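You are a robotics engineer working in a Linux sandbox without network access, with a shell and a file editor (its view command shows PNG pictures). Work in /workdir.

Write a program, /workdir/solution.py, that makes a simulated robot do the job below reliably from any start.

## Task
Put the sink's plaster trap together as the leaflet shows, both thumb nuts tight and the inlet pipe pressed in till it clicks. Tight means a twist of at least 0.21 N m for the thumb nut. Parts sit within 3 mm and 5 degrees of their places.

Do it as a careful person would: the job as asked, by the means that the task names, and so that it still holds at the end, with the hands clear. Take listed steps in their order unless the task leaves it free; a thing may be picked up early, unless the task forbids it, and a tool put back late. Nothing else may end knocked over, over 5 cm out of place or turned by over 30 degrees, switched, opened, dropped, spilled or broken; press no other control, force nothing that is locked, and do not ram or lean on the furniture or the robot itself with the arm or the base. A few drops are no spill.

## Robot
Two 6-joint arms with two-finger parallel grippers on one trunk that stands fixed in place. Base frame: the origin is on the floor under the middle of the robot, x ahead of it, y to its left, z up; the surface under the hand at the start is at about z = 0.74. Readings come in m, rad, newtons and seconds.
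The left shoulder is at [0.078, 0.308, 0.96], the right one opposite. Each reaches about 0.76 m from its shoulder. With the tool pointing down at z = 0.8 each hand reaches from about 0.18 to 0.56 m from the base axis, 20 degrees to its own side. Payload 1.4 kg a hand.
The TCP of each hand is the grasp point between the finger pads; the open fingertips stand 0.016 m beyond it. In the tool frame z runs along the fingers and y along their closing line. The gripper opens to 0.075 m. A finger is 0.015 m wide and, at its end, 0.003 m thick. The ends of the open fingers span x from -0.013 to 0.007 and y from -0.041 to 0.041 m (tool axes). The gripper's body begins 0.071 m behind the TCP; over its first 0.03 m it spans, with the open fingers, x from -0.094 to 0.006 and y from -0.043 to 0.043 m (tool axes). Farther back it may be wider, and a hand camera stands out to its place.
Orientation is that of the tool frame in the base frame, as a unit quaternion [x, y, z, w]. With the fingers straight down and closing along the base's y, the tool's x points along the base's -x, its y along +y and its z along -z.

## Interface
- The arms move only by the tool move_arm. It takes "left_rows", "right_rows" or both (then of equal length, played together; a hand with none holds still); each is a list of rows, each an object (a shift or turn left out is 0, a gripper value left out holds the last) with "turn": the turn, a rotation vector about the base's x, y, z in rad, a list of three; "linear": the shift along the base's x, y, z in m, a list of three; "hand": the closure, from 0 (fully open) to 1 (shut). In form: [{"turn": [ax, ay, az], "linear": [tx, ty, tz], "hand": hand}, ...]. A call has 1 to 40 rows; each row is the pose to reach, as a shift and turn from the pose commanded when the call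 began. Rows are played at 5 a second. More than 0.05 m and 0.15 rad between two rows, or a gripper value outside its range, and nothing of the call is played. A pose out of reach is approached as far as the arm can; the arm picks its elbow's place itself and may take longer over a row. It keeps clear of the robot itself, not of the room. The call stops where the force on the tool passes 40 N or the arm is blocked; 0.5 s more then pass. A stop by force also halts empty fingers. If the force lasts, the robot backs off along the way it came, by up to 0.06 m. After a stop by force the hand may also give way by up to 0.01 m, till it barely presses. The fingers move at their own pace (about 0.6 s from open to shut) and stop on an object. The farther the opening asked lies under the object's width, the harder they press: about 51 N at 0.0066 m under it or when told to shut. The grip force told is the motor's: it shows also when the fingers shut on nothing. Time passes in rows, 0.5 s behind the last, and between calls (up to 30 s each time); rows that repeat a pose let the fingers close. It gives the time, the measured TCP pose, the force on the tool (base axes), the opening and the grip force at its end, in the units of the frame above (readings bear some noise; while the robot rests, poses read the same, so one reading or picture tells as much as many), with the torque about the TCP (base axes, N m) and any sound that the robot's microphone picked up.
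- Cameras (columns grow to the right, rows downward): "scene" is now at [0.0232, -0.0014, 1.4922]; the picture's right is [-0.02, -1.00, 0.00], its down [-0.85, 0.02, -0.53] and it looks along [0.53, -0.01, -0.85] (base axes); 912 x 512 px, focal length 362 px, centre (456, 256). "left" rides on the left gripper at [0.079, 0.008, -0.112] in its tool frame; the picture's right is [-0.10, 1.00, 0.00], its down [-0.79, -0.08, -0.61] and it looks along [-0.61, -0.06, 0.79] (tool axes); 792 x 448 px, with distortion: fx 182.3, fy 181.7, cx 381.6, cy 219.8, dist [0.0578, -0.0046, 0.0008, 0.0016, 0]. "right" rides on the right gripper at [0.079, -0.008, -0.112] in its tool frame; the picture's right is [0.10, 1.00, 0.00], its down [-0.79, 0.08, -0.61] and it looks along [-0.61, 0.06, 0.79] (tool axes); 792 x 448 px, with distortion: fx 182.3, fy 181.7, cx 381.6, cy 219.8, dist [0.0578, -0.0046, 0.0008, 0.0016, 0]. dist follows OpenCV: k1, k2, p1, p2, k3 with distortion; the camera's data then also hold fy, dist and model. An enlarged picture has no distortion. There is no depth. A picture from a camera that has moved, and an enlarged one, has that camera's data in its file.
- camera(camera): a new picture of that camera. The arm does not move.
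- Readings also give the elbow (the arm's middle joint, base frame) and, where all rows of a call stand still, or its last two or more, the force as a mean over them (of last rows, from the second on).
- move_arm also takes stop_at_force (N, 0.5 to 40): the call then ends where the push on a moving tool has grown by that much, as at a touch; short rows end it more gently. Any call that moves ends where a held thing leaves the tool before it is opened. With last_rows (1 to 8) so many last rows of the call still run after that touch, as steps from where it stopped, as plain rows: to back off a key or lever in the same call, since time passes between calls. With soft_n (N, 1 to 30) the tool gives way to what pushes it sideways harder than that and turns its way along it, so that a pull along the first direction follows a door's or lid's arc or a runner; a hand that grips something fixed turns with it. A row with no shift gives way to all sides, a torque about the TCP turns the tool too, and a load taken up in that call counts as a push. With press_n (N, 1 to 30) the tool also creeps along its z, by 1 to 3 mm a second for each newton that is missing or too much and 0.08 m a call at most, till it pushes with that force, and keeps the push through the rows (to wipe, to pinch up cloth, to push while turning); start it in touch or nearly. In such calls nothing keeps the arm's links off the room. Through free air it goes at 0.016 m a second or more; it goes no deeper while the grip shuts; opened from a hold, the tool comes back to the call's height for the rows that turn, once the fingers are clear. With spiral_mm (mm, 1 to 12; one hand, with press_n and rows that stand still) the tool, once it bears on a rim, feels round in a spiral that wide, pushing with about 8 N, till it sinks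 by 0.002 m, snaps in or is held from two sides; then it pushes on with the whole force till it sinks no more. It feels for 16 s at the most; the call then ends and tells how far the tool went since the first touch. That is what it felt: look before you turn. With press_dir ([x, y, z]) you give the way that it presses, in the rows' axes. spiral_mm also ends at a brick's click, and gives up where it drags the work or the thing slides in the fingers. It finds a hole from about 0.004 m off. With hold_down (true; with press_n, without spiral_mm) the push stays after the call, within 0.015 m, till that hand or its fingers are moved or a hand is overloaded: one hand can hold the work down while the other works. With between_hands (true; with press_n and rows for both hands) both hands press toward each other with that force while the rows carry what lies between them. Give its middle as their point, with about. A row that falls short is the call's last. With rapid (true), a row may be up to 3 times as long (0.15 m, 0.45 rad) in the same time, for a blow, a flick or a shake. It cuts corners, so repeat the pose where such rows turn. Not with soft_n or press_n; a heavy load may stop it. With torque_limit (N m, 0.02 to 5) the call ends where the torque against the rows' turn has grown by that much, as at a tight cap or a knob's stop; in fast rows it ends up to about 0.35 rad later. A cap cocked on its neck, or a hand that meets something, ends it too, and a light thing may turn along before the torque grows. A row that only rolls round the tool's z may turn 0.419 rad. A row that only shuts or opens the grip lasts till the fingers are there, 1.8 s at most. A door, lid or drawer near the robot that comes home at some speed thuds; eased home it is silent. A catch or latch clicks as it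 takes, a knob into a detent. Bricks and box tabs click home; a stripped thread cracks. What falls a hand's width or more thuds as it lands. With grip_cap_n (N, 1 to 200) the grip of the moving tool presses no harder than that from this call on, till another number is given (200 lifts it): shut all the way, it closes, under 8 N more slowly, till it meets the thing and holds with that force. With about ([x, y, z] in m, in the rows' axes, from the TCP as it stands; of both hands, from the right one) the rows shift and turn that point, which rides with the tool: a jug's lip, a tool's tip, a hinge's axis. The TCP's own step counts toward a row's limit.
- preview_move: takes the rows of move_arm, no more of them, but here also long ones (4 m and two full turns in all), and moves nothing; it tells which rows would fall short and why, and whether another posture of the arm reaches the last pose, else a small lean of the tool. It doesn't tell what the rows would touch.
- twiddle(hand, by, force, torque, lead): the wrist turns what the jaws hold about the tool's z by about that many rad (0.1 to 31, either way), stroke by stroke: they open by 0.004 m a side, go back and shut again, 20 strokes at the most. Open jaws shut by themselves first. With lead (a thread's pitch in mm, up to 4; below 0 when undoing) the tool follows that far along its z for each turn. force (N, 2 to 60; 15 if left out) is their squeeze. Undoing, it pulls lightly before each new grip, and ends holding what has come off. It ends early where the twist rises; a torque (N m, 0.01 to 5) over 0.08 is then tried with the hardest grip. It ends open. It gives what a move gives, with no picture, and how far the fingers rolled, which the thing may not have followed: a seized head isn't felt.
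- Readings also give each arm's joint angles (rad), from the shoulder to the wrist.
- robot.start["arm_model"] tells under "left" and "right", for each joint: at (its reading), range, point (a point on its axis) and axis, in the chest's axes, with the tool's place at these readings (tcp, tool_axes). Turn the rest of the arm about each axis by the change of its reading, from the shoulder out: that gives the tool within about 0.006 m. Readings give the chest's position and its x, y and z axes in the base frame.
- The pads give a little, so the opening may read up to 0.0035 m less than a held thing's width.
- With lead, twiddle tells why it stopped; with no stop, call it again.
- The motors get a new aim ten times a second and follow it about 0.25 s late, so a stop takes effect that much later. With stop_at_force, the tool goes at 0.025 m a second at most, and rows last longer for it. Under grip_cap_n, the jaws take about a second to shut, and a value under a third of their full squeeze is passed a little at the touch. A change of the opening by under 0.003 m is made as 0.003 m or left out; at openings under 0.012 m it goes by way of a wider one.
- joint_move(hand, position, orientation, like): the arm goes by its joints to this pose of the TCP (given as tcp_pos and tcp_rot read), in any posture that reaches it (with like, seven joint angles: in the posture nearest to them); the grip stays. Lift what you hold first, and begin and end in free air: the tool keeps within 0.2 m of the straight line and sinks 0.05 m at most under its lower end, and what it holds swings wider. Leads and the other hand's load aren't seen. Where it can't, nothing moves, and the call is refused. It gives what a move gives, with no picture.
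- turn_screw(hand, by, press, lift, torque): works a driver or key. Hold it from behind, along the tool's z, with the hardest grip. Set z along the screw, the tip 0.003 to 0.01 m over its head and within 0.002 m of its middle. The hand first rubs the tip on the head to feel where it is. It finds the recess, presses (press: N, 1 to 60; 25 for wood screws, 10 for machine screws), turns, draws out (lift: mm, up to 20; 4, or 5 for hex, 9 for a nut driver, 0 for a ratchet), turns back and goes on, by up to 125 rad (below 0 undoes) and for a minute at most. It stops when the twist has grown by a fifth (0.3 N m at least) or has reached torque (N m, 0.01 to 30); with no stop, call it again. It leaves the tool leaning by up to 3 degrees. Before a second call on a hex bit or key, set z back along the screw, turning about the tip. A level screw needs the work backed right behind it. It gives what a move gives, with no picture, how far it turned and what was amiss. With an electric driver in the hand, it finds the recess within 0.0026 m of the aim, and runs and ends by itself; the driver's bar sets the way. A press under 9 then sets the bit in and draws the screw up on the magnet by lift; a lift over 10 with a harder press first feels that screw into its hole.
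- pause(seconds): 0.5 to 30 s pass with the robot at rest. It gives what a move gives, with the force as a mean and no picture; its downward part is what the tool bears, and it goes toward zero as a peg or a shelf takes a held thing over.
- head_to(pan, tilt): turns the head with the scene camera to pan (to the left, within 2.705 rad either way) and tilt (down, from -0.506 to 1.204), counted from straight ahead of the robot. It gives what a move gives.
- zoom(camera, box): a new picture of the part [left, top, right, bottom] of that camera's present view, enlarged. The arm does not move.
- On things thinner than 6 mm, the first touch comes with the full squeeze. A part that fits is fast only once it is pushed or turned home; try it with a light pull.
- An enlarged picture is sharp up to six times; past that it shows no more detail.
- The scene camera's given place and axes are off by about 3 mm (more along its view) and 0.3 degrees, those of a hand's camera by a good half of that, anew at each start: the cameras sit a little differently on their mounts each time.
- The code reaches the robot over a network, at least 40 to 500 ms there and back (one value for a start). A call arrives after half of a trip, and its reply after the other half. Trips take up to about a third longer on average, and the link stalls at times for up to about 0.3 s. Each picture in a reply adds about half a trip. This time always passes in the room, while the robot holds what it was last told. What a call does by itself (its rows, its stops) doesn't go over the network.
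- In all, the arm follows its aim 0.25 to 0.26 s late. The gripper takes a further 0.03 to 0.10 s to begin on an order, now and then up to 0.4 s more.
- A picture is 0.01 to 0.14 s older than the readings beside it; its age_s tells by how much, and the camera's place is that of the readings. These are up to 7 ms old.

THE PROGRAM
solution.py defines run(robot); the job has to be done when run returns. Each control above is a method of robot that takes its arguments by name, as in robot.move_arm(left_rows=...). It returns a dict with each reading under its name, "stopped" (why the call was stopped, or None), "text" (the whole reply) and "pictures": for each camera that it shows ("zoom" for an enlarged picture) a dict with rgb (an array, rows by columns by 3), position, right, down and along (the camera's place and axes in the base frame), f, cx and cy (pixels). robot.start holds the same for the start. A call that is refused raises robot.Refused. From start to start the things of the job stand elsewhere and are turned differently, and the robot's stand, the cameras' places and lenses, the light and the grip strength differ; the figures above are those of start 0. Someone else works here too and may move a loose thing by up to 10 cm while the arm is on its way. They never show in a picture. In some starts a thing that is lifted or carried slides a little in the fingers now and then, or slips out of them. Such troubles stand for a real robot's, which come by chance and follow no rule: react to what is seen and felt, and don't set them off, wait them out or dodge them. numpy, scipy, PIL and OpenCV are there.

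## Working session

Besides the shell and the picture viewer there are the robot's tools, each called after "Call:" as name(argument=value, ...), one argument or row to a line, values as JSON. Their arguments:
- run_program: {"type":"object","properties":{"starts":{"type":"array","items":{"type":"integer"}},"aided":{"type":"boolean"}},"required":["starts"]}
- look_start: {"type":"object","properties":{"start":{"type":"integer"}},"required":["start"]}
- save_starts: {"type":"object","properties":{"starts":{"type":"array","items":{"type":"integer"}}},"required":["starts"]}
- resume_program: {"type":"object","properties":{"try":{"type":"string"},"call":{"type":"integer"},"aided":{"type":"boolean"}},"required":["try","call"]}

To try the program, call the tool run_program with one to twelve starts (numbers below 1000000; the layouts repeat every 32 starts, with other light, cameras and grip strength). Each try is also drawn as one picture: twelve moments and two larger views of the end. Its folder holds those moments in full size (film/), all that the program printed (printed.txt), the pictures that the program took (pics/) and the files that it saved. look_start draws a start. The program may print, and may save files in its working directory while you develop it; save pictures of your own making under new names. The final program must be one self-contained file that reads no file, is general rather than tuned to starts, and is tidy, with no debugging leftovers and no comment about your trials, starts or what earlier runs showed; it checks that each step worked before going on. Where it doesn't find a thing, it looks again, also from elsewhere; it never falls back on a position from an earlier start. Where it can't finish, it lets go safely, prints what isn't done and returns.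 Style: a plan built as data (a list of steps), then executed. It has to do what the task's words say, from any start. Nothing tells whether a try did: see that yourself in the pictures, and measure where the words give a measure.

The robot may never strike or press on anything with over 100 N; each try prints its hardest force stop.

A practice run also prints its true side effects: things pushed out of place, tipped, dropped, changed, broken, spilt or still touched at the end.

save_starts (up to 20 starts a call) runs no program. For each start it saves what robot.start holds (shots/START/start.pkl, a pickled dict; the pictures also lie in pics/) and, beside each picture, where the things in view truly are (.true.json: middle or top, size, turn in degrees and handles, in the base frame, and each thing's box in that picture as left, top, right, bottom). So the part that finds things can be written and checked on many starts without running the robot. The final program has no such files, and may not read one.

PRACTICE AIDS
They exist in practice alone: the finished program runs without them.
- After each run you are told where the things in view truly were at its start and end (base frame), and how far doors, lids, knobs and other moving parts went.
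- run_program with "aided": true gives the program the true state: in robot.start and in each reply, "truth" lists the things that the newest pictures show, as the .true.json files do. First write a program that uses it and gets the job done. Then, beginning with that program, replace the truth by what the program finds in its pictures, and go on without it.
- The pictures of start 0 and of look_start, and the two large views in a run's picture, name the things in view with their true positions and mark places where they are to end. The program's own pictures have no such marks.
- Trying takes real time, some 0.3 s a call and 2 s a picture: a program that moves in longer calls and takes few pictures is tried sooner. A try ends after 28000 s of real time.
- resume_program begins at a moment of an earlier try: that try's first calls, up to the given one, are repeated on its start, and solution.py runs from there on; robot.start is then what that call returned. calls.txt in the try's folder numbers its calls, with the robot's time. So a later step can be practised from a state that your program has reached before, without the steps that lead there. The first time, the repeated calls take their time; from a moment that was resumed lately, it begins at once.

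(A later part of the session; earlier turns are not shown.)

View /tmp/m0.png

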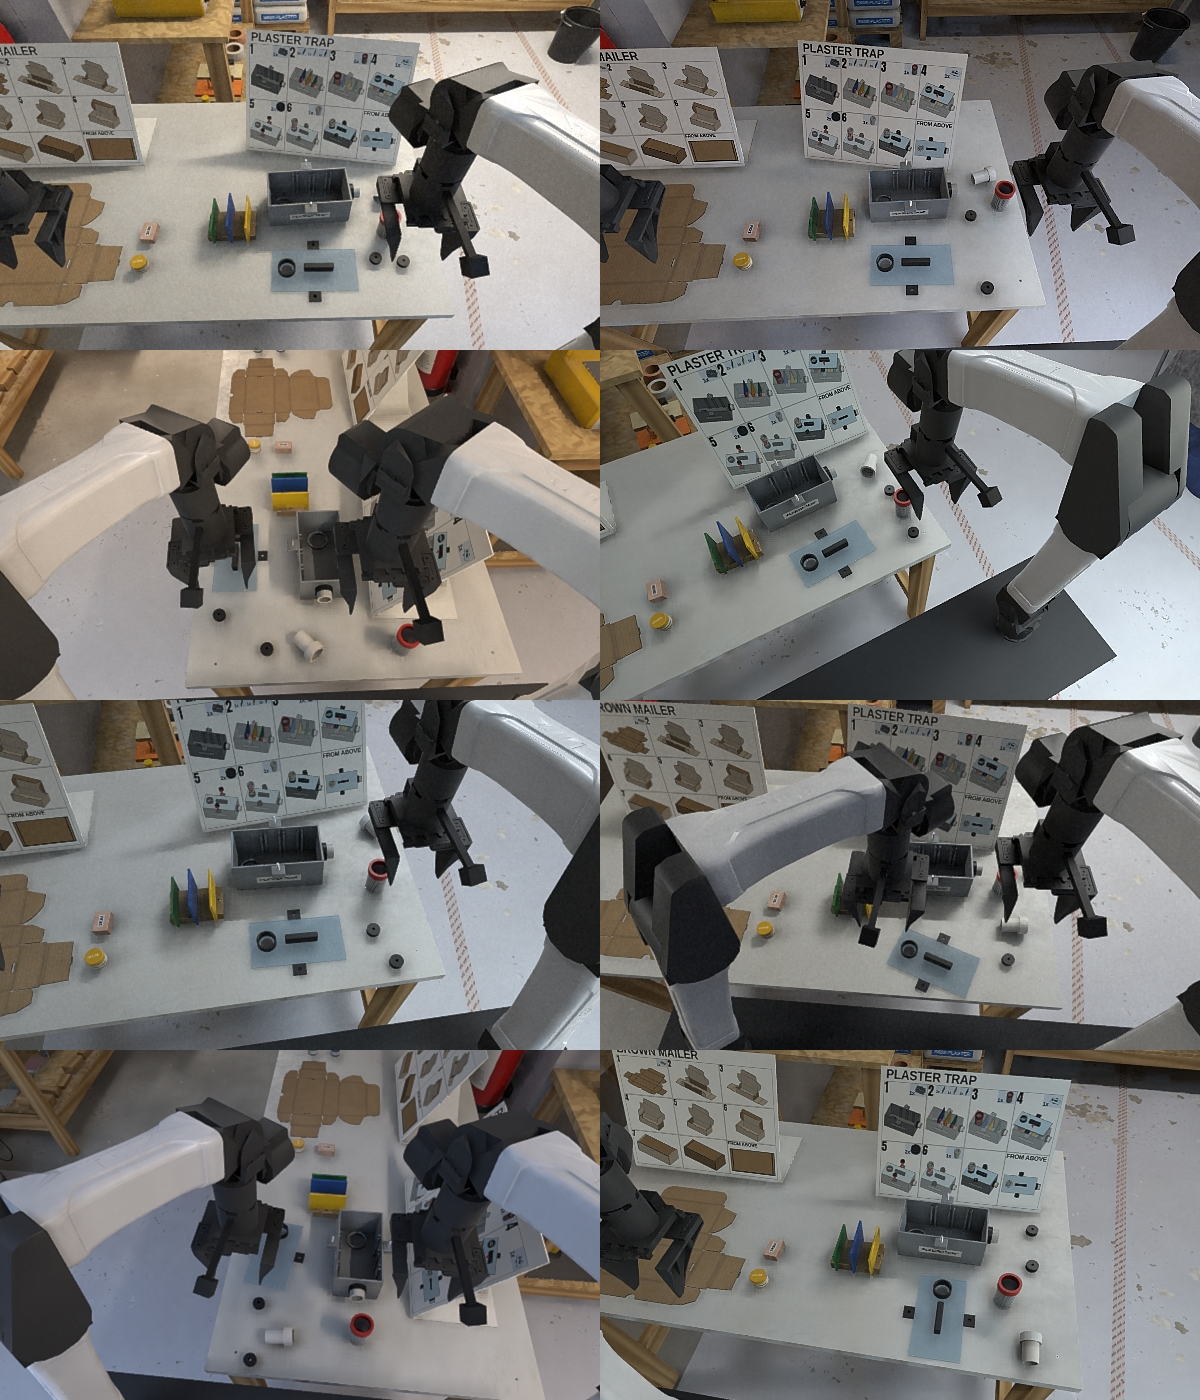

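View /tmp/m1.png

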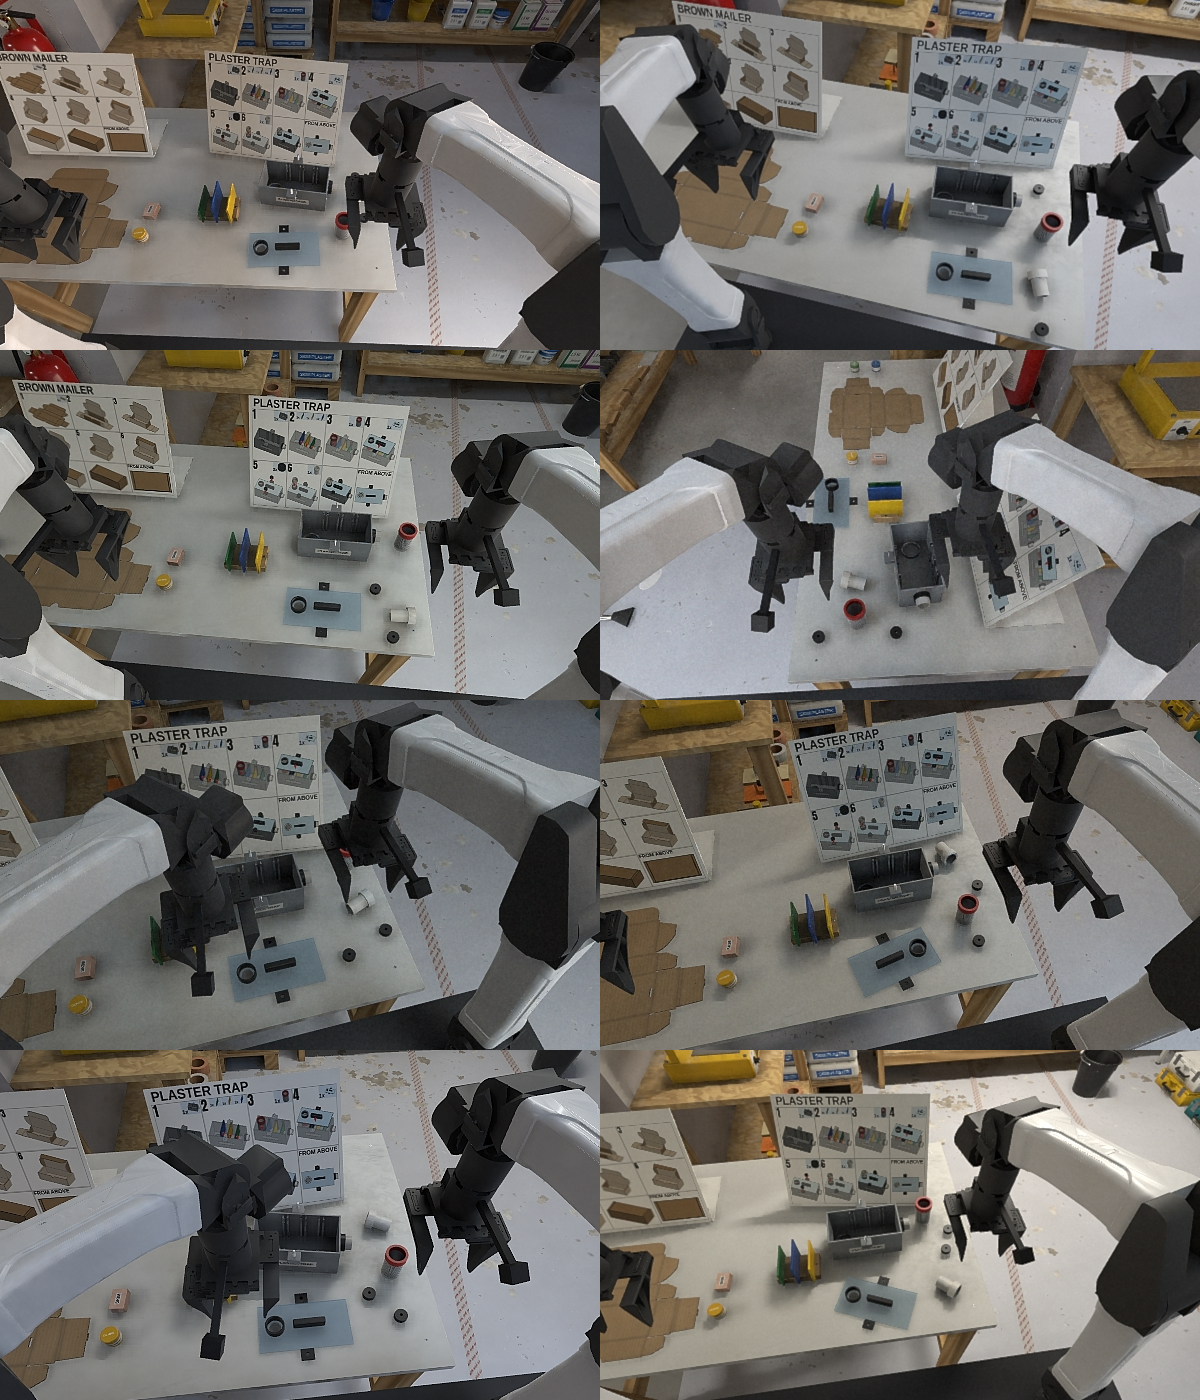

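```bash
cd /workdir; cat > /tmp/k.py <<'EOF'
import pickle, numpy as np
from scipy.spatial.transform import Rotation as R
np.set_printoptions(precision=4,suppress=True,linewidth=150)
for side in ['left','right']:
  acc=[]
  for s in range(16):
    d=pickle.load(open(f'shots/{s}/start.pkl','rb'))
    m=d['arm_model'][side]
    P=np.array(m['point']);A=np.array(m['axis']);q=np.array(m['at'])
    tcp=np.array(m['tcp']);Rt=np.array(m['tool_axes']).T
    # go to zero config
    for i in range(7):
        if i==2: continue
        r=R.from_rotvec(-q[i]*A[i]/np.linalg.norm(A[i]))
        for j in range(i+1,7):
            P[j]=P[i]+r.apply(P[j]-P[i]);A[j]=r.apply(A[j])
        tcp=P[i]+r.apply(tcp-P[i]);Rt=r.as_matrix()@Rt
    acc.append(np.vstack([P,A,tcp,Rt.T]))
  acc=np.array(acc)
  print(side);print(np.hstack([acc.mean(0),acc.std(0)]))
for s in range(4):
    d=pickle.load(open(f'shots/{s}/start.pkl','rb'))
    for side in ['left','right']:
        p=d['pictures'][side]
        Rt=R.from_quat(d[side+'_tcp_rot']);t=np.array(d[side+'_tcp_pos'])
        print(s,side,Rt.inv().apply(p['position']-t),Rt.inv().apply(p['right']),Rt.inv().apply(p['along']),p['f'],p['fy'],p['cx'],p['cy'],p['dist'])
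EOF
python3 /tmp/k.py
cat > solution.py <<'EOF'
import numpy as np, time, os, sys
def run(robot):
    print(os.getcwd(), os.listdir('.'), os.cpu_count(), sys.version, [a for a in dir(robot) if not a.startswith('_')])
    try: print(os.listdir('/workdir'))
    except Exception as e: print(e)
    t=time.time()
    r=robot.move_arm(right_rows=[{'linear':[0,-0.04*i,0]} for i in range(1,7)])
    print(time.time()-t, r.keys(), type(r['pictures']), list(r['pictures'].keys()));print(r['text'])
    t=time.time()
    r=robot.move_arm(right_rows=[{'linear':[0,0,0.01]}])
    print(time.time()-t);print(r['text'])
    t=time.time()
    r=robot.camera(camera='right'); print(time.time()-t, r.keys());print(r['text'])
    t=time.time()
    r=robot.zoom(camera='right',box=[250,120,550,290]); print(time.time()-t, r.keys());print(r['text'])
    t=time.time()
    r=robot.zoom(camera='scene',box=[350,180,600,330]); print(time.time()-t, r.keys());print(r['text'])
    t=time.time()
    r=robot.pause(seconds=0.5); print(time.time()-t, r.keys());print(r['text'])
    r=robot.preview_move(right_rows=[{'linear':[0.3,0.3,-0.15]}]); print(r.keys());print(r['text'])
    t=time.time()
    r=robot.head_to(pan=0,tilt=1.05); print(time.time()-t, r.keys());print(r['text'])
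    t=time.time()
    r=robot.joint_move(hand='right',position=[0.35,-0.3,0.95],orientation=[0,1,0,0]); print(time.time()-t, r.keys());print(r['text'])
EOF
```

```text
left
[[ 0.06    0.3    -0.0409  0.      0.      0.    ]
 [ 0.08    0.3    -0.      0.      0.      0.    ]
 [ 0.08    0.3    -0.      0.      0.      0.    ]
 [ 0.08    0.3     0.264   0.      0.      0.    ]
 [ 0.02    0.3     0.509   0.      0.      0.0001]
 [-0.0195  0.3     0.583   0.0001  0.      0.0001]
 [ 0.02    0.2647  0.583   0.      0.0001  0.0001]
 [ 0.      0.     -1.      0.      0.      0.    ]
 [ 0.      1.      0.      0.0001  0.      0.    ]
 [ 0.      0.      0.      0.      0.      0.    ]
 [ 0.      1.     -0.      0.0001  0.      0.    ]
 [ 0.      1.     -0.      0.0001  0.      0.    ]
 [-1.      0.      0.      0.      0.0001  0.0001]
 [ 0.      1.     -0.      0.0001  0.      0.0001]
 [ 0.064   0.1337  0.583   0.0001  0.0001  0.0001]
 [ 1.     -0.0001  0.      0.      0.0001  0.0001]
 [-0.      0.      1.      0.0001  0.0001  0.    ]
 [-0.     -1.      0.      0.0001  0.      0.0001]]
right
[[ 0.06   -0.3    -0.0409  0.      0.      0.    ]
 [ 0.08   -0.3    -0.      0.      0.      0.    ]
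 [ 0.08   -0.3    -0.      0.      0.      0.    ]
 [ 0.08   -0.3     0.264   0.      0.      0.    ]
 [ 0.02   -0.3     0.509   0.0001  0.      0.    ]
 [-0.0195 -0.3     0.583   0.0001  0.      0.0001]
 [ 0.02   -0.2647  0.583   0.0001  0.      0.0001]
 [ 0.      0.      1.      0.      0.      0.    ]
 [ 0.      1.      0.      0.0001  0.      0.    ]
 [ 0.      0.      0.      0.      0.      0.    ]
 [ 0.      1.      0.      0.0001  0.      0.    ]
 [ 0.      1.      0.      0.0001  0.      0.    ]
 [ 1.     -0.     -0.      0.      0.0001  0.0001]
 [ 0.      1.     -0.      0.0001  0.      0.0001]
 [ 0.064  -0.1337  0.583   0.0001  0.0001  0.0001]
 [ 1.     -0.     -0.      0.      0.0001  0.0001]
 [-0.     -0.     -1.      0.0001  0.0001  0.    ]
 [ 0.      1.     -0.      0.0001  0.      0.0001]]
0 left [ 0.0794  0.0084 -0.1125] [-0.0975  0.9952 -0.0004] [-0.6112 -0.0595  0.7892] 182.3 181.7 381.6 219.8 [ 0.0578 -0.0046  0.0008  0.0016  0.    ]
0 right [ 0.0793 -0.0082 -0.1121] [ 0.0982  0.9951 -0.0015] [-0.6098  0.0613  0.7902] 182.3 181.7 381.6 219.8 [ 0.0578 -0.0046  0.0008  0.0016  0.    ]
1 left [ 0.079   0.0072 -0.1126] [-0.0967  0.9953 -0.0006] [-0.6097 -0.0588  0.7904] 182.3 181.7 381.6 219.8 [ 0.0578 -0.0046  0.0008  0.0016  0.    ]
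1 right [ 0.0782 -0.0078 -0.1124] [ 0.0985  0.9951 -0.0016] [-0.608   0.0615  0.7916] 182.3 181.7 381.6 219.8 [ 0.0578 -0.0046  0.0008  0.0016  0.    ]
2 left [ 0.0784  0.0071 -0.1126] [-0.0976  0.9953  0.0001] [-0.6089 -0.0597  0.791 ] 182.3 181.7 381.6 219.8 [ 0.0578 -0.0046  0.0008  0.0016  0.    ]
2 right [ 0.0785 -0.0078 -0.1121] [ 0.0975  0.9953 -0.0011] [-0.6087  0.0605  0.791 ] 182.3 181.7 381.6 219.8 [ 0.0578 -0.0046  0.0008  0.0016  0.    ]
3 left [ 0.0781  0.0082 -0.1128] [-0.0975  0.9952 -0.0006] [-0.6101 -0.0592  0.7901] 182.3 181.7 381.6 219.8 [ 0.0578 -0.0046  0.0008  0.0016  0.    ]
3 right [ 0.0791 -0.0072 -0.1122] [ 0.0995  0.995  -0.0015] [-0.6098  0.0622  0.7901] 182.3 181.7 381.6 219.8 [ 0.0578 -0.0046  0.0008  0.0016  0.    ]
```

Call:
run_program(
  starts=[0],
)

```text
start 0: the program ran to its end; ended at 6 s after 9 calls; force stops 0; side effects: none; picture: runs/003_start0/film.png
truly, at the start (base frame, m): trap tank middle [0.561, -0.047, 0.792], turned -87.0 degrees; tall blue weir middle [0.5, 0.15, 0.784], turned -90.0 degrees; middle yellow weir middle [0.5, 0.11, 0.779], turned -90.0 degrees; low green weir middle [0.5, 0.19, 0.774], turned -90.0 degrees; strainer basket middle [0.476, -0.218, 0.778], turned -163.0 degrees; trap lid middle [0.382, -0.042, 0.753], turned -91.0 degrees; thumb nut middle [0.394, -0.247, 0.748], turned -44.0 degrees; thumb nut middle [0.404, -0.185, 0.748], turned -117.0 degrees; inlet pipe middle [0.588, -0.231, 0.759], turned 141.0 degrees; yellow pot middle [0.4, 0.352, 0.754], turned -78.0 degrees; brown mailer right front ear middle [0.338, 0.499, 0.741], turned to -0.0 degrees (shut 90.0, open 0.0); brown mailer right inner wall middle [0.411, 0.434, 0.741], turned to 0.0 degrees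 (shut 90.0, open 0.0); brown mailer right wall top middle [0.411, 0.462, 0.741], turned to 0.0 degrees (shut 90.0, open 0.0); brown mailer right outer wall middle [0.411, 0.491, 0.741], turned to -0.0 degrees (shut 90.0, open 0.0); plaster tablet middle [0.485, 0.348, 0.75], turned -4.0 degrees; brown mailer right back ear middle [0.484, 0.499, 0.741], turned to 0.0 degrees (shut 90.0, open 0.0)
truly, at the end (base frame, m): trap tank middle [0.561, -0.047, 0.792], turned -87.0 degrees; tall blue weir middle [0.5, 0.15, 0.784], turned -90.0 degrees; middle yellow weir middle [0.5, 0.11, 0.779], turned -90.0 degrees; low green weir middle [0.5, 0.19, 0.774], turned -90.0 degrees; strainer basket middle [0.476, -0.218, 0.778], turned -163.0 degrees; trap lid middle [0.382, -0.042, 0.753], turned -91.0 degrees; thumb nut middle [0.394, -0.247, 0.748], turned -44.0 degrees; thumb nut middle [0.404, -0.185, 0.748], turned -117.0 degrees; inlet pipe middle [0.588, -0.231, 0.759], turned 141.0 degrees; yellow pot middle [0.4, 0.352, 0.754], turned -78.0 degrees; brown mailer right front ear middle [0.338, 0.499, 0.741], turned to -0.0 degrees (shut 90.0, open 0.0); brown mailer right inner wall middle [0.411, 0.434, 0.741], turned to 0.0 degrees (shut 90.0, open 0.0); brown mailer right wall top middle [0.411, 0.462, 0.741], turned to 0.0 degrees (shut 90.0, open 0.0); brown mailer right outer wall middle [0.411, 0.491, 0.741], turned to -0.0 degrees (shut 90.0, open 0.0); plaster tablet middle [0.485, 0.348, 0.75], turned -4.0 degrees; brown mailer right back ear middle [0.484, 0.499, 0.741], turned to 0.0 degrees (shut 90.0, open 0.0)
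truly, parts that move: brown mailer right front ear turns from 90 (shut) to 0 (open) degrees: -0 at the start, -0 to -0 on the way, -0 at the end; brown mailer right inner wall turns from 90 (shut) to 0 (open) degrees: 0 at the start, 0 to 0 on the way, 0 at the end; brown mailer right wall top turns from 90 (shut) to 0 (open) degrees: 0 at the start, 0 to 0 on the way, 0 at the end; brown mailer right outer wall turns from 90 (shut) to 0 (open) degrees: -0 at the start, -0 to -0 on the way, -0 at the end; brown mailer right back ear turns from 90 (shut) to 0 (open) degrees: 0 at the start, 0 to 0 on the way, 0 at the end
its end (1 is at the shoulder); short by 0.113 m and 0.0 rad; no clear posture reaches the last pose from here; it does with the tool turned by [0.367, -0.367, 0.0] rad about the base axes)
0.7157883644104004 dict_keys(['stopped', 'text', 't', 'left_tcp_pos', 'left_tcp_rot', 'left_wrist_force', 'left_torque', 'left_grip_width', 'left_grasp_force', 'left_joint angles', 'left_elbow', 'right_tcp_pos', 'right_tcp_rot', 'right_wrist_force', 'right_torque', 'right_grip_width', 'right_grasp_force', 'right_joint angles', 'right_elbow', 'chest position', 'chest axes', 'head pan, tilt', 'pictures'])
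t: 5.3
left_tcp_pos: [0.292, 0.4178, 0.9822]
left_tcp_rot: [-0.002, 1.0, 0.008, -0.004]
left_wrist_force: [0.2, 0.3, 0.1]
left_torque: [-0.02, 0.01, 0.01]
left_grip_width: 0.0749
left_grasp_force: 0.1
left_joint angles: [-0.394, 0.106, 0.0, 1.705, 1.33, 1.588, -0.391]
left_elbow: [0.1038, 0.318, 1.2232]
right_tcp_pos: [0.2773, -0.4261, 1.02]
right_tcp_rot: [0.002, 1.0, -0.002, 0.002]
right_wrist_force: [-2.2, 1.2, -2.3]
right_torque: [-0.1, -0.04, -0.04]
right_grip_width: 0.0749
right_grasp_force: 0.1
right_joint angles: [-0.449, 0.075, 0.0, 1.588, 1.475, 1.573, -0.445]
right_elbow: [0.096, -0.3169, 1.223]
chest position: [0.0001, -0.0, 0.9599]
chest axes: [[1.0, 0.0, 0.0], [0.0, 1.0, 0.0], [0.0, 0.0, 1.0]]
head pan, tilt: [0.002, 1.051]
1.6468548774719238 dict_keys(['stopped', 'text', 't', 'left_tcp_pos', 'left_tcp_rot', 'left_wrist_force', 'left_torque', 'left_grip_width', 'left_grasp_force', 'left_joint angles', 'left_elbow', 'right_tcp_pos', 'right_tcp_rot', 'right_wrist_force', 'right_torque', 'right_grip_width', 'right_grasp_force', 'right_joint angles', 'right_elbow', 'chest position', 'chest axes', 'head pan, tilt', 'pictures'])
t: 6.4
left_tcp_pos: [0.2918, 0.4181, 0.9822]
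left_tcp_rot: [-0.003, 1.0, 0.008, -0.004]
left_wrist_force: [-0.2, 0.4, -0.1]
left_torque: [-0.02, 0.0, 0.02]
left_grip_width: 0.0749
left_grasp_force: 0.0
left_joint angles: [-0.396, 0.106, 0.0, 1.705, 1.33, 1.588, -0.391]
left_elbow: [0.1038, 0.318, 1.2232]
right_tcp_pos: [0.3519, -0.3007, 0.9552]
right_tcp_rot: [-0.001, 1.0, 0.002, 0.011]
right_wrist_force: [2.7, -0.4, 0.9]
right_torque: [0.03, 0.04, 0.06]
right_grip_width: 0.0749
right_grasp_force: 0.0
right_joint angles: [-0.003, 0.229, 0.0, 1.667, 1.227, 1.567, -0.005]
right_elbow: [0.1402, -0.3, 1.2171]
chest position: [0.0001, -0.0, 0.9599]
chest axes: [[1.0, 0.0, 0.0], [0.0, 1.0, 0.0], [0.0, 0.0, 1.0]]
head pan, tilt: [0.002, 1.051]
```

```bash
cd /workdir; cat runs/002_start0/printed.txt; cat runs/002_start0/calls.txt; ls runs/002_start0/pics
```

```text
cat: runs/002_start0/printed.txt: No such file or directory
cat: runs/002_start0/calls.txt: No such file or directory
ls: cannot access 'runs/002_start0/pics': No such file or directory
```

```bash
cd /workdir; grep -v -E '^(left_|chest|head|right_elbow)' runs/003_start0/printed.txt | cut -c1-700; cat runs/003_start0/calls.txt; ls runs/003_start0/pics
```

```text
/workdir/runs/003_start0 ['.link', 'solution.py', 'printed.txt', 'pics'] 2 3.13.15 (main, Aug  5 2026, 12:25:43) [GCC 15.3.0] ['Refused', 'start']
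['shots', 'solution.py', 'pics', 'start0', 'runs']
1.5010981559753418 dict_keys(['stopped', 'text', 't', 'left_tcp_pos', 'left_tcp_rot', 'left_wrist_force', 'left_torque', 'left_grip_width', 'left_grasp_force', 'left_joint angles', 'left_elbow', 'right_tcp_pos', 'right_tcp_rot', 'right_wrist_force', 'right_torque', 'right_grip_width', 'right_grasp_force', 'right_joint angles', 'right_elbow', "right joints allow a turn about the tool's z of", 'chest position', 'chest axes', 'head pan, tilt', 'pictures']) <class 'dict'> []
t: 1.8
right_tcp_pos: [0.2768, -0.426, 1.0096]
right_tcp_rot: [0.001, 1.0, -0.002, 0.001]
right_wrist_force: [-2.6, 1.9, -1.7]
right_torque: [-0.06, -0.03, -0.06]
right_grip_width: 0.0749
right_grasp_force: 0.0
right_joint angles: [-0.449, 0.07, 0.0, 1.635, 1.433, 1.574, -0.445]
right joints allow a turn about the tool's z of: [2.618, -1.571]
0.6637880802154541
t: 2.6
right_tcp_pos: [0.2771, -0.4262, 1.02]
right_tcp_rot: [0.002, 1.0, -0.002, 0.001]
right_wrist_force: [-1.1, 1.2, -0.4]
right_torque: [-0.07, -0.03, -0.07]
right_grip_width: 0.0749
right_grasp_force: 0.0
right_joint angles: [-0.449, 0.075, 0.0, 1.588, 1.475, 1.573, -0.445]
right joints allow a turn about the tool's z of: [2.618, -1.571]
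1.5984382629394531 dict_keys(['stopped', 'text', 'taken', 'pictures'])
taken
1.1727230548858643 dict_keys(['stopped', 'text', '2.66 times; it has an f, cx and cy of its own', 'pictures'])
2.66 times; it has an f, cx and cy of its own
1.0987792015075684 dict_keys(['stopped', 'text', '3.41 times; it has an f, cx and cy of its own', 'pictures'])
3.41 times; it has an f, cx and cy of its own
0.7444586753845215 dict_keys(['stopped', 'text', 't', 'left_tcp_pos', 'left_tcp_rot', 'left_wrist_force', 'left_mean force', 'left_torque', 'left_grip_width', 'left_grasp_force', 'left_joint angles', 'left_elbow', 'right_tcp_pos', 'right_tcp_rot', 'right_wrist_force', 'right_mean force', 'right_torque', 'right_grip_width', 'right_grasp_force', 'right_joint angles', 'right_elbow', 'chest position', 'chest axes', 'head pan, tilt', 'pictures'])
t: 4.1
right_tcp_pos: [0.2773, -0.4261, 1.02]
right_tcp_rot: [0.002, 1.0, -0.002, 0.001]
right_wrist_force: [-0.6, 1.4, -1.3]
right_mean force: [-1.42, 1.3, -1.63]
right_torque: [-0.08, 0.01, -0.06]
right_grip_width: 0.0749
right_grasp_force: 0.1
right_joint angles: [-0.449, 0.075, 0.0, 1.588, 1.475, 1.573, -0.445]
dict_keys(['stopped', 'text', 'right hand would fall short', 'pictures'])
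right hand would fall short: row 1 (row 1: joint 4 at its end (1 is at the shoulder); short by 0.113 m and 0.0 rad; no clear posture reaches the last pose from here; it does with the tool turned by [0.367, -0.367, 0.0] rad about the base axes)
0.7157883644104004 dict_keys(['stopped', 'text', 't', 'left_tcp_pos', 'left_tcp_rot', 'left_wrist_force', 'left_torque', 'left_grip_width', 'left_grasp_force', 'left_joint angles', 'left_elbow', 'right_tcp_pos', 'right_tcp_rot', 'right_wrist_force', 'right_torque', 'right_grip_width', 'right_grasp_force', 'right_joint angles', 'right_elbow', 'chest position', 'chest axes', 'head pan, tilt', 'pictures'])
t: 5.3
right_tcp_pos: [0.2773, -0.4261, 1.02]
right_tcp_rot: [0.002, 1.0, -0.002, 0.002]
right_wrist_force: [-2.2, 1.2, -2.3]
right_torque: [-0.1, -0.04, -0.04]
right_grip_width: 0.0749
right_grasp_force: 0.1
right_joint angles: [-0.449, 0.075, 0.0, 1.588, 1.475, 1.573, -0.445]
1.6468548774719238 dict_keys(['stopped', 'text', 't', 'left_tcp_pos', 'left_tcp_rot', 'left_wrist_force', 'left_torque', 'left_grip_width', 'left_grasp_force', 'left_joint angles', 'left_elbow', 'right_tcp_pos', 'right_tcp_rot', 'right_wrist_force', 'right_torque', 'right_grip_width', 'right_grasp_force', 'right_joint angles', 'right_elbow', 'chest position', 'chest axes', 'head pan, tilt', 'pictures'])
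t: 6.4
right_tcp_pos: [0.3519, -0.3007, 0.9552]
right_tcp_rot: [-0.001, 1.0, 0.002, 0.011]
right_wrist_force: [2.7, -0.4, 0.9]
right_torque: [0.03, 0.04, 0.06]
right_grip_width: 0.0749
right_grasp_force: 0.0
right_joint angles: [-0.003, 0.229, 0.0, 1.667, 1.227, 1.567, -0.005]
1 1.8 s move_arm
2 2.6 s move_arm
3 2.7 s camera
4 2.8 s zoom
5 3.0 s zoom
6 4.1 s pause
7 4.2 s preview_move
8 5.3 s head_to
9 6.4 s joint_move
000_left.json
000_left.png
000_right.json
000_right.png
000_scene.json
000_scene.png
003_right.json
003_right.png
004_zoom.json
004_zoom.png
005_zoom.json
005_zoom.png
```

```bash
mkdir -p /workdir/dev && cd /workdir/dev && cat > base.py <<'EOF'
import numpy as np, pickle, time
from scipy.spatial.transform import Rotation as Rot
np.set_printoptions(precision=4,suppress=True,linewidth=170)
def pose(p,R=np.eye(3)):
    T=np.eye(4);T[:3,:3]=R;T[:3,3]=p;return T
def rv(v): return Rot.from_rotvec(v).as_matrix()
def rx(a): return rv([a,0,0])
def ry(a): return rv([0,a,0])
def rz(a): return rv([0,0,a])
def logr(R): return Rot.from_matrix(R).as_rotvec()
DOWN=np.diag([-1.,1,-1])
LO=np.array([-2.583,-1.536,0.035,-1.536,0.035,-2.059]);HI=np.array([3.019,2.059,3.054,1.536,3.107,2.059])
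R0=np.array([[1,0,0],[0,0,1],[0,-1,0.]])
OFF=np.array([0.044,0,0.1663]);L1=0.264;L2=np.hypot(.06,.245);BETA=np.arctan2(.06,.245)
MIR=np.diag([1,-1,1,1.])
def ik(side,T):
    T=np.asarray(T)
    if side=='left': T=MIR@T@MIR
    R=T[...,:3,:3];W=T[...,:3,3]-R@OFF-[.06,-.3,.96]
    q1=np.arctan2(W[...,1],W[...,0]);c,s=np.cos(q1),np.sin(q1)
    z=R[...,:,2];lat=lambda v:-s*v[...,0]+c*v[...,1]
    q6=np.arccos(np.clip(lat(z),-1,1));phi=np.arctan2(c*z[...,0]+s*z[...,1],z[...,2])
    phi=np.where(phi<-1.,phi+2*np.pi,phi)
    q7=np.arctan2(lat(R[...,:,0]),lat(R[...,:,1]))
    r=np.hypot(W[...,0],W[...,1])-.02-.074*np.sin(phi);h=W[...,2]-.074*np.cos(phi)
    d=np.hypot(r,h)
    e=np.arccos(np.clip((d*d-L1**2-L2**2)/(2*L1*L2),-1,1))
    q2=np.arctan2(r,h)-np.arctan2(L2*np.sin(e),L1+L2*np.cos(e));q4=e+BETA
    q=np.stack([q1,q2,q4,phi-q2-q4,q6,q7],-1)
    return q,np.minimum(q-LO,HI-q).min(-1),L1+L2-d
def fk(side,q):
    q1,q2,q4,q5,q6,q7=q;phi=q2+q4+q5
    W=np.array([.06,-.3,.96])+rz(q1)@(np.array([.02,0,0])+ry(q2)@[0,0,.264]+ry(q2+q4)@[-.06,0,.245]+ry(phi)@[0,0,.074])
    R=rz(q1)@ry(phi)@rx(q6)@ry(q7)@R0
    T=pose(W+R@OFF,R)
    return MIR@T@MIR if side=='left' else T
class Arm:
    def __init__(s,bot,side):
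        s.bot=bot;s.side=side;s.cmd=s.read()
    def read(s):
        r=s.bot.last
        return pose(r[s.side+'_tcp_pos'],Rot.from_quat(r[s.side+'_tcp_rot']).as_matrix())
    def q(s): return np.delete(s.bot.last[s.side+'_joint angles'],2)
    def get(s,k): return s.bot.last[s.side+'_'+k]
    def go(s,*Ts,step=0.04,turn=0.12,hand=None,hold=0,**kw):
        rows=[];A=s.cmd
        for T in Ts:
            d=T[:3,3]-A[:3,3];w=logr(T[:3,:3]@A[:3,:3].T)
            n=max(1,int(np.ceil(max(np.linalg.norm(d)/step,np.linalg.norm(w)/turn))))
            rows+=[pose(A[:3,3]+d*i/n,rv(w*i/n)@A[:3,:3]) for i in range(1,n+1)]
            A=T
        rows+=[rows[-1]]*hold
        while rows:
            part,rows=rows[:40],rows[40:]
            out=[dict(linear=(T[:3,3]-s.cmd[:3,3]).tolist(),turn=logr(T[:3,:3]@s.cmd[:3,:3].T).tolist()) for T in part]
            if hand is not None:
                for o in out:o['hand']=hand
            r=s.bot.call('move_arm',**{s.side+'_rows':out},**kw)
            s.cmd=part[-1]
            if r['stopped']:
                print('stopped',r['stopped']);s.cmd=s.read();break
        return r
    def shift(s,d,**kw):
        T=s.cmd.copy();T[:3,3]+=d;return s.go(T,**kw)
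    def grip(s,h,**kw): return s.go(s.cmd,hand=h,**kw)
class Bot:
    def __init__(s,robot):
        s.robot=robot;s.last=dict(robot.start);s.left=Arm(s,'left');s.right=Arm(s,'right');s.n=0;s.log=[]
    def call(s,name,**kw):
        r=getattr(s.robot,name)(**kw);s.n+=1
        if 't' in r: s.last=r
        return r
    def shot(s,cam,box=None,tag=''):
        r=s.call('zoom',camera=cam,box=[float(b) for b in box]) if box is not None else s.call('camera',camera=cam)
        p=dict(list(r['pictures'].values())[0]);p['cam']=cam;p['tag']=tag;p['n']=s.n;p['truth']=r.get('truth')
        p['state']={k:v for k,v in s.last.items() if k not in('pictures','text')}
        p['cmd']={'left':s.left.cmd,'right':s.right.cmd}
        q=dict(p);del q['rgb'];q['file']='pics/%03d_%s.png'%(s.n,'zoom' if box is not None else cam)
        s.log.append(q);pickle.dump(s.log,open('log.pkl','wb'))
        return p
def proj(p,X):
    d=np.asarray(X)-p['position'];z=d@p['along']
    return np.stack([p['cx']+p['f']*(d@p['right'])/z,p['cy']+p['f']*(d@p['down'])/z],-1)
def truth(r):
    o={}
    for t in r['truth']:
        n=t['name'];
        if n in o:n+='2'
        o[n]=t
    return o
EOF
cat > /tmp/t.py <<'EOF'
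import sys;sys.path.insert(0,'/workdir/dev')
from base import *
d=pickle.load(open('/workdir/shots/3/start.pkl','rb'))
for side in ['left','right']:
    T=pose(d[side+'_tcp_pos'],Rot.from_quat(d[side+'_tcp_rot']).as_matrix())
    print(ik(side,T),d[side+'_joint angles'],fk(side,ik(side,T)[0])-T)
# vertical reach
for z in [0.75,0.8,0.85,0.9,0.95,1.0]:
    out=[]
    for yaw in [0,45,90,110]:
        best=0
        for r in np.arange(0.2,0.6,0.002):
            q,m,s=ik('right',pose([.06+r,-.3,z],rz(np.radians(yaw))@DOWN))
            if m>0.03 and s>0.004:best=r
        out.append(round(best,3))
    print(z,out)
for tilt in [10,20,30,40,50,60]:
    out=[]
    for z in [0.75,0.8,0.85,0.9,0.95,1.0]:
        best=0
        for r in np.arange(0.2,0.8,0.002):
            q,m,s=ik('right',pose([.06+r,-.3,z],ry(-np.radians(tilt))@DOWN))
            if m>0.03 and s>0.004:best=r
        out.append(round(best,3))
    print('tilt',tilt,out)
EOF
python3 /tmp/t.py
```

```text
(array([-0.379 ,  0.1085,  1.7019,  1.3298,  1.5853, -0.373 ]), np.float64(0.2061614349377725), np.float64(0.13176197913658794)) [-0.379, 0.108, 0.0, 1.702, 1.33, 1.585, -0.375] [[ 0. -0.  0.  0.]
 [-0. -0.  0.  0.]
 [-0.  0.  0. -0.]
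 [ 0.  0.  0.  0.]]
(array([0.142 , 0.0442, 1.7634, 1.3332, 1.5649, 0.14  ]), np.float64(0.20282912656404117), np.float64(0.1425377331623247)) [0.141, 0.044, 0.0, 1.763, 1.333, 1.564, 0.14] [[ 0.  0.  0.  0.]
 [-0. -0. -0.  0.]
 [-0. -0.  0.  0.]
 [ 0.  0.  0.  0.]]
0.75 [np.float64(0.486), np.float64(0.498), np.float64(0.528), np.float64(0.544)]
0.8 [np.float64(0.48), np.float64(0.492), np.float64(0.524), np.float64(0.538)]
0.85 [np.float64(0.47), np.float64(0.482), np.float64(0.512), np.float64(0.528)]
0.9 [np.float64(0.45), np.float64(0.462), np.float64(0.492), np.float64(0.506)]
0.95 [np.float64(0.41), np.float64(0.422), np.float64(0.452), np.float64(0.468)]
1.0 [np.float64(0.342), np.float64(0.352), np.float64(0.382), np.float64(0.398)]
tilt 10 [np.float64(0.528), np.float64(0.522), np.float64(0.512), np.float64(0.496), np.float64(0.472), np.float64(0.43)]
tilt 20 [np.float64(0.572), np.float64(0.566), np.float64(0.556), np.float64(0.54), np.float64(0.518), np.float64(0.488)]
tilt 30 [np.float64(0.612), np.float64(0.608), np.float64(0.6), np.float64(0.584), np.float64(0.564), np.float64(0.536)]
tilt 40 [np.float64(0.652), np.float64(0.65), np.float64(0.642), np.float64(0.628), np.float64(0.61), np.float64(0.586)]
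tilt 50 [np.float64(0.686), np.float64(0.686), np.float64(0.682), np.float64(0.67), np.float64(0.656), np.float64(0.634)]
tilt 60 [np.float64(0.714), np.float64(0.718), np.float64(0.716), np.float64(0.708), np.float64(0.696), np.float64(0.678)]
```

```bash
cd /workdir; cat > solution.py <<'EOF'
import sys;sys.path.insert(0,'/workdir/dev')
from base import *
def tool(p,az=0,tilt=0,roll=0):
    return pose(p,rz(np.radians(az))@ry(-np.radians(tilt))@rz(np.radians(roll))@DOWN)
def run(robot):
    b=Bot(robot);L,R=b.left,b.right
    R.go(tool([0.2,-0.5,1.0],-55));L.go(tool([0.2,0.5,1.0],55))
    b.call('head_to',pan=0,tilt=1.0)
    s=b.shot('scene',tag='all')
    t=truth(s)
    def zs(c,w,tag):
        u,v=proj(s,c);h=w*512/912
        return b.shot('scene',[u-w/2,v-h/2,u+w/2,v+h/2],tag)
    for n in ['trap tank','trap lid','tall blue weir','strainer basket','inlet pipe','thumb nut']:
        zs(t[n]['centre'],152,n)
    def hz(arm,T,tag,boxes):
        print(tag,ik(arm.side,T))
        arm.go(T,hold=2)
        b.shot(arm.side,tag=tag)
        for bx in boxes:b.shot(arm.side,bx,tag)
    hz(R,tool([0.50,-0.09,0.93],20,25),'tank',[[232,100,532,270]])
    hz(R,tool([0.42,-0.22,0.88],10,0),'basket',[[232,100,532,270]])
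    hz(R,tool([0.56,-0.25,0.87],5,15),'pipe',[[232,100,532,270]])
    hz(R,tool([0.40,-0.07,0.87],20,0),'lid',[[182,60,582,286]])
    R.go(tool([0.3,-0.3,0.95],0))
    hz(L,tool([0.47,0.2,0.89],-10,0,-60),'rack',[[232,100,532,270]])
    hz(L,tool([0.52,0.05,0.93],-30,30,-50),'tank2',[[232,100,532,270]])
    L.go(tool([0.3,0.15,0.95],0,0,-90))
    zs([0.3,0.15,1.02],200,'grip')
    L.go(tool([0.3,0.15,0.95],0,60,0))
    zs([0.25,0.15,1.0],200,'grip')
    L.go(tool([0.3,0.15,0.95],-90,70,90))
    zs([0.3,0.2,1.0],240,'grip')
    L.grip(1.0)
    b.shot('left',[232,160,532,330],'shut')
    L.grip(0.0)
    b.shot('left',[232,160,532,330],'open')
EOF
```

```text
(no output)
```

Call:
run_program(
  starts=[0],
  aided=true,
)

```text
start 0: the program ran to its end; ended at 40 s after 39 calls; force stops 0; side effects: none; picture: runs/004_start0/film.png
truly, at the start (base frame, m): trap tank middle [0.561, -0.047, 0.792], turned -87.0 degrees; tall blue weir middle [0.5, 0.15, 0.784], turned -90.0 degrees; middle yellow weir middle [0.5, 0.11, 0.779], turned -90.0 degrees; low green weir middle [0.5, 0.19, 0.774], turned -90.0 degrees; strainer basket middle [0.476, -0.218, 0.778], turned -163.0 degrees; trap lid middle [0.382, -0.042, 0.753], turned -91.0 degrees; thumb nut middle [0.394, -0.247, 0.748], turned -44.0 degrees; thumb nut middle [0.404, -0.185, 0.748], turned -117.0 degrees; inlet pipe middle [0.588, -0.231, 0.759], turned 141.0 degrees; yellow pot middle [0.4, 0.352, 0.754], turned -78.0 degrees; brown mailer right front ear middle [0.338, 0.499, 0.741], turned to -0.0 degrees (shut 90.0, open 0.0); brown mailer right inner wall middle [0.411, 0.434, 0.741], turned to 0.0 degrees (shut 90.0, open 0.0); brown mailer right wall top middle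 [0.411, 0.462, 0.741], turned to 0.0 degrees (shut 90.0, open 0.0); brown mailer right outer wall middle [0.411, 0.491, 0.741], turned to -0.0 degrees (shut 90.0, open 0.0); plaster tablet middle [0.485, 0.348, 0.75], turned -4.0 degrees; brown mailer right back ear middle [0.484, 0.499, 0.741], turned to 0.0 degrees (shut 90.0, open 0.0)
truly, at the end (base frame, m): trap tank middle [0.561, -0.047, 0.792], turned -87.0 degrees; tall blue weir middle [0.5, 0.15, 0.784], turned -90.0 degrees; middle yellow weir middle [0.5, 0.11, 0.779], turned -90.0 degrees; low green weir middle [0.5, 0.19, 0.774], turned -90.0 degrees; strainer basket middle [0.476, -0.218, 0.778], turned -163.0 degrees; trap lid middle [0.382, -0.042, 0.753], turned -91.0 degrees; thumb nut middle [0.394, -0.247, 0.748], turned -44.0 degrees; thumb nut middle [0.404, -0.185, 0.748], turned -117.0 degrees; inlet pipe middle [0.588, -0.231, 0.759], turned 141.0 degrees; yellow pot middle [0.4, 0.352, 0.754], turned -78.0 degrees; plaster tablet middle [0.485, 0.348, 0.75], turned -4.0 degrees; brown mailer right inner wall middle [0.411, 0.434, 0.741], turned to 0.0 degrees (shut 90.0, open 0.0); brown mailer right wall top middle [0.411, 0.462, 0.741], turned to 0.0 degrees (shut 90.0, open 0.0); brown mailer right front ear middle [0.338, 0.499, 0.741], turned to -0.0 degrees (shut 90.0, open 0.0); brown mailer right outer wall middle [0.411, 0.491, 0.741], turned to -0.0 degrees (shut 90.0, open 0.0); brown mailer right back ear middle [0.484, 0.499, 0.741], turned to 0.0 degrees (shut 90.0, open 0.0)
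truly, parts that move: brown mailer right front ear turns from 90 (shut) to 0 (open) degrees: -0 at the start, -0 to -0 on the way, -0 at the end; brown mailer right inner wall turns from 90 (shut) to 0 (open) degrees: 0 at the start, 0 to 0 on the way, 0 at the end; brown mailer right wall top turns from 90 (shut) to 0 (open) degrees: 0 at the start, 0 to 0 on the way, 0 at the end; brown mailer right outer wall turns from 90 (shut) to 0 (open) degrees: -0 at the start, -0 to -0 on the way, -0 at the end; brown mailer right back ear turns from 90 (shut) to 0 (open) degrees: 0 at the start, 0 to 0 on the way, 0 at the end; brown mailer front wall turns from 90 (shut) to 0 (open) degrees: 0 at the start, 0 to 0 on the way, 0 at the end; brown mailer right lid wing turns from 90 (shut) to 0 (open) degrees: 0 at the start, 0 to 0 on the way, 0 at the end
tank (array([0.4517, 0.623 , 1.2195, 0.8648, 1.6141, 0.0931]), np.float64(0.6712450051275485), np.float64(0.06063155998535269))
basket (array([0.214 , 0.5925, 1.4533, 1.0958, 1.5708, 0.0394]), np.float64(0.4402410220672657), np.float64(0.09204243685444358))
pipe (array([0.0997, 0.9237, 0.9097, 1.0464, 1.574 , 0.012 ]), np.float64(0.48960737245326325), np.float64(0.02864607730591634))
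lid (array([0.5711, 0.7716, 1.1944, 1.1756, 1.5708, 0.2221]), np.float64(0.3603723595825383), np.float64(0.057619772688612625))
rack (array([ 0.321 ,  0.7348,  1.1778,  1.229 ,  1.5708, -0.9007]), np.float64(0.30695874031248116), np.float64(0.05566414192208147))
tank2 (array([ 0.5671,  0.6357,  1.2553,  0.7274,  1.5925, -0.835 ]), np.float64(0.8085991858708439), np.float64(0.06504561393972308))
```

```bash
cd /workdir; cat > dev/mont.py <<'EOF'
import sys
from PIL import Image,ImageDraw
def mont(files,out='/tmp/m.png',cols=2,w=None):
    ims=[Image.open(f).convert('RGB') for f in files]
    w=w or 900;h=int(w*512/912)
    W=Image.new('RGB',(cols*w,h*((len(ims)+cols-1)//cols)))
    for i,(im,f) in enumerate(zip(ims,files)):
        im=im.resize((w,h),Image.LANCZOS);ImageDraw.Draw(im).text((3,3),f.split('/')[-1],fill=(255,0,255))
        W.paste(im,((i%cols)*w,(i//cols)*h))
    W.save(out)
if __name__=='__main__':
    mont(sys.argv[4:],sys.argv[1],int(sys.argv[2]),int(sys.argv[3]))
EOF
cd runs/004_start0/pics; ls *.png | tr '\n' ' '; python3 /workdir/dev/mont.py /tmp/m1.png 2 800 004_scene.png 008_zoom.png 013_zoom.png 016_zoom.png 019_zoom.png 022_zoom.png; python3 /workdir/dev/mont.py /tmp/m2.png 2 800 026_zoom.png 029_zoom.png 031_zoom.png 033_zoom.png 035_zoom.png 037_zoom.png
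```

```text
000_left.png 000_right.png 000_scene.png 005_scene.png 006_zoom.png 007_zoom.png 008_zoom.png 009_zoom.png 010_zoom.png 011_zoom.png 013_right.png 014_zoom.png 017_right.png 018_zoom.png 020_right.png 021_zoom.png 023_right.png 024_zoom.png 029_left.png 030_zoom.png 032_left.png 033_zoom.png 035_zoom.png 038_zoom.png 040_zoom.png 042_zoom.png 045_zoom.png Traceback (most recent call last):
  File "/workdir/dev/mont.py", line 12, in <module>
    mont(sys.argv[4:],sys.argv[1],int(sys.argv[2]),int(sys.argv[3]))
    ~~~~^^^^^^^^^^^^^^^^^^^^^^^^^^^^^^^^^^^^^^^^^^^^^^^^^^^^^^^^^^^^
  File "/workdir/dev/mont.py", line 4, in mont
    ims=[Image.open(f).convert('RGB') for f in files]
         ~~~~~~~~~~^^^
    fp = builtins.open(filename, "rb")
FileNotFoundError: [Errno 2] No such file or directory: '004_scene.png'
Traceback (most recent call last):
  File "/workdir/dev/mont.py", line 12, in <module>
    mont(sys.argv[4:],sys.argv[1],int(sys.argv[2]),int(sys.argv[3]))
    ~~~~^^^^^^^^^^^^^^^^^^^^^^^^^^^^^^^^^^^^^^^^^^^^^^^^^^^^^^^^^^^^
  File "/workdir/dev/mont.py", line 4, in mont
    ims=[Image.open(f).convert('RGB') for f in files]
         ~~~~~~~~~~^^^
FileNotFoundError: [Errno 2] No such file or directory: '026_zoom.png'
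```

View /tmp/m1.png

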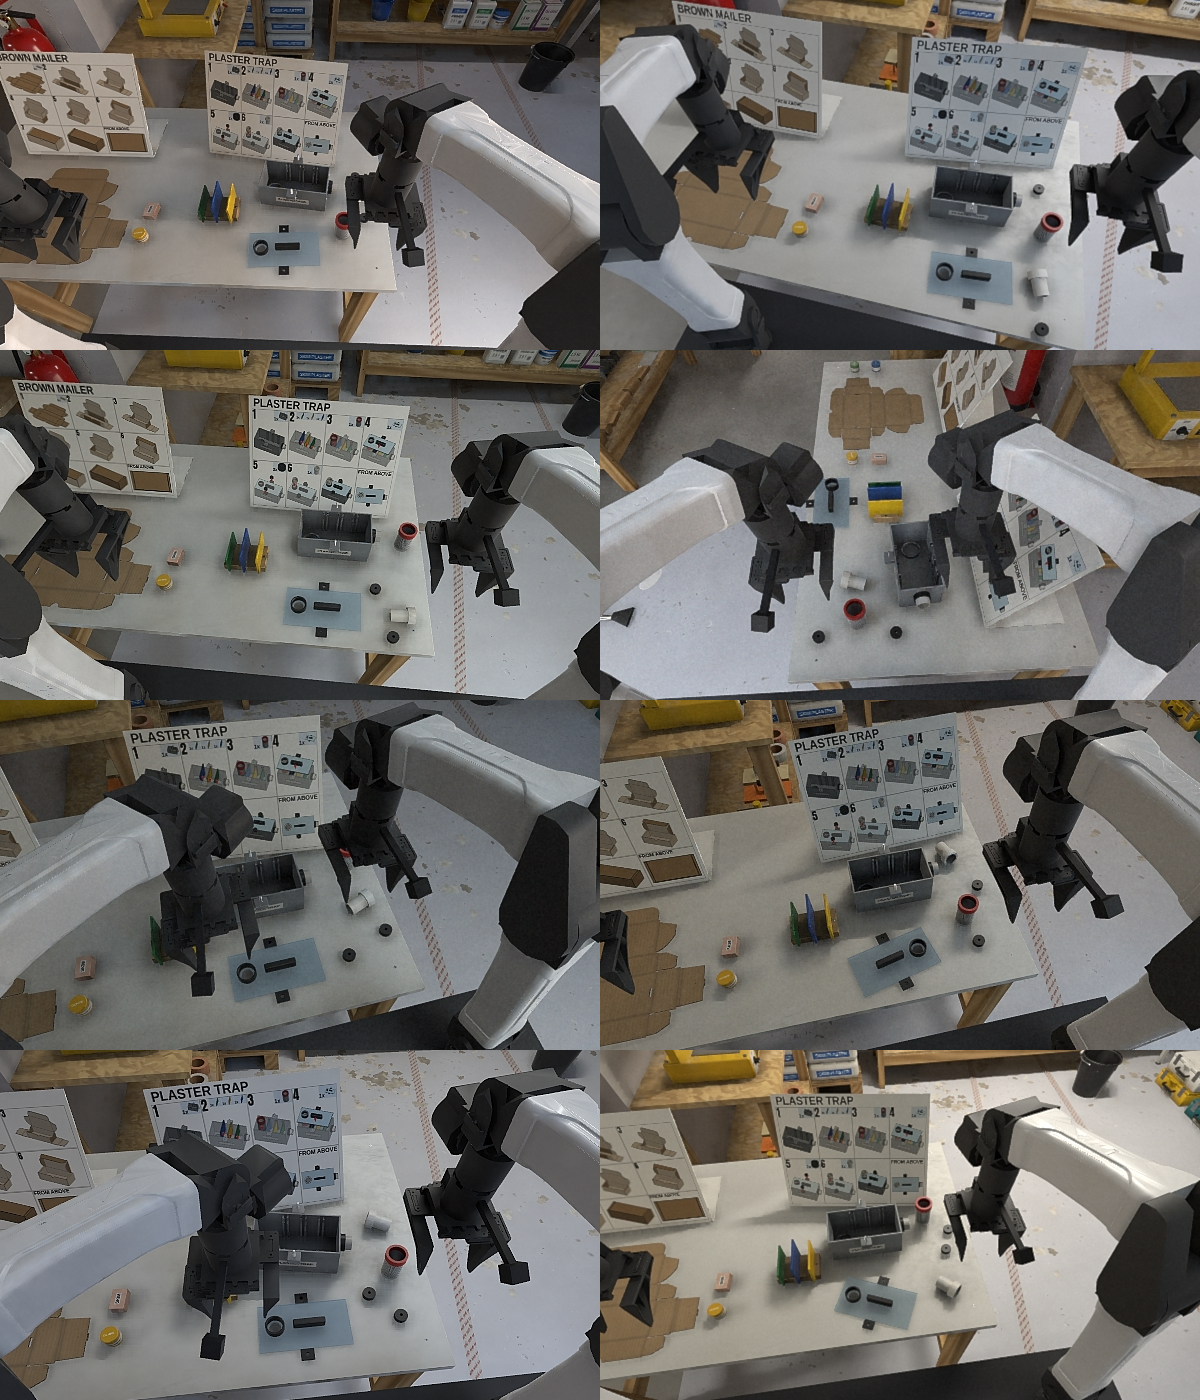

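View /tmp/m2.png

```text
The path /tmp/m2.png does not exist. Please provide a valid path.
```

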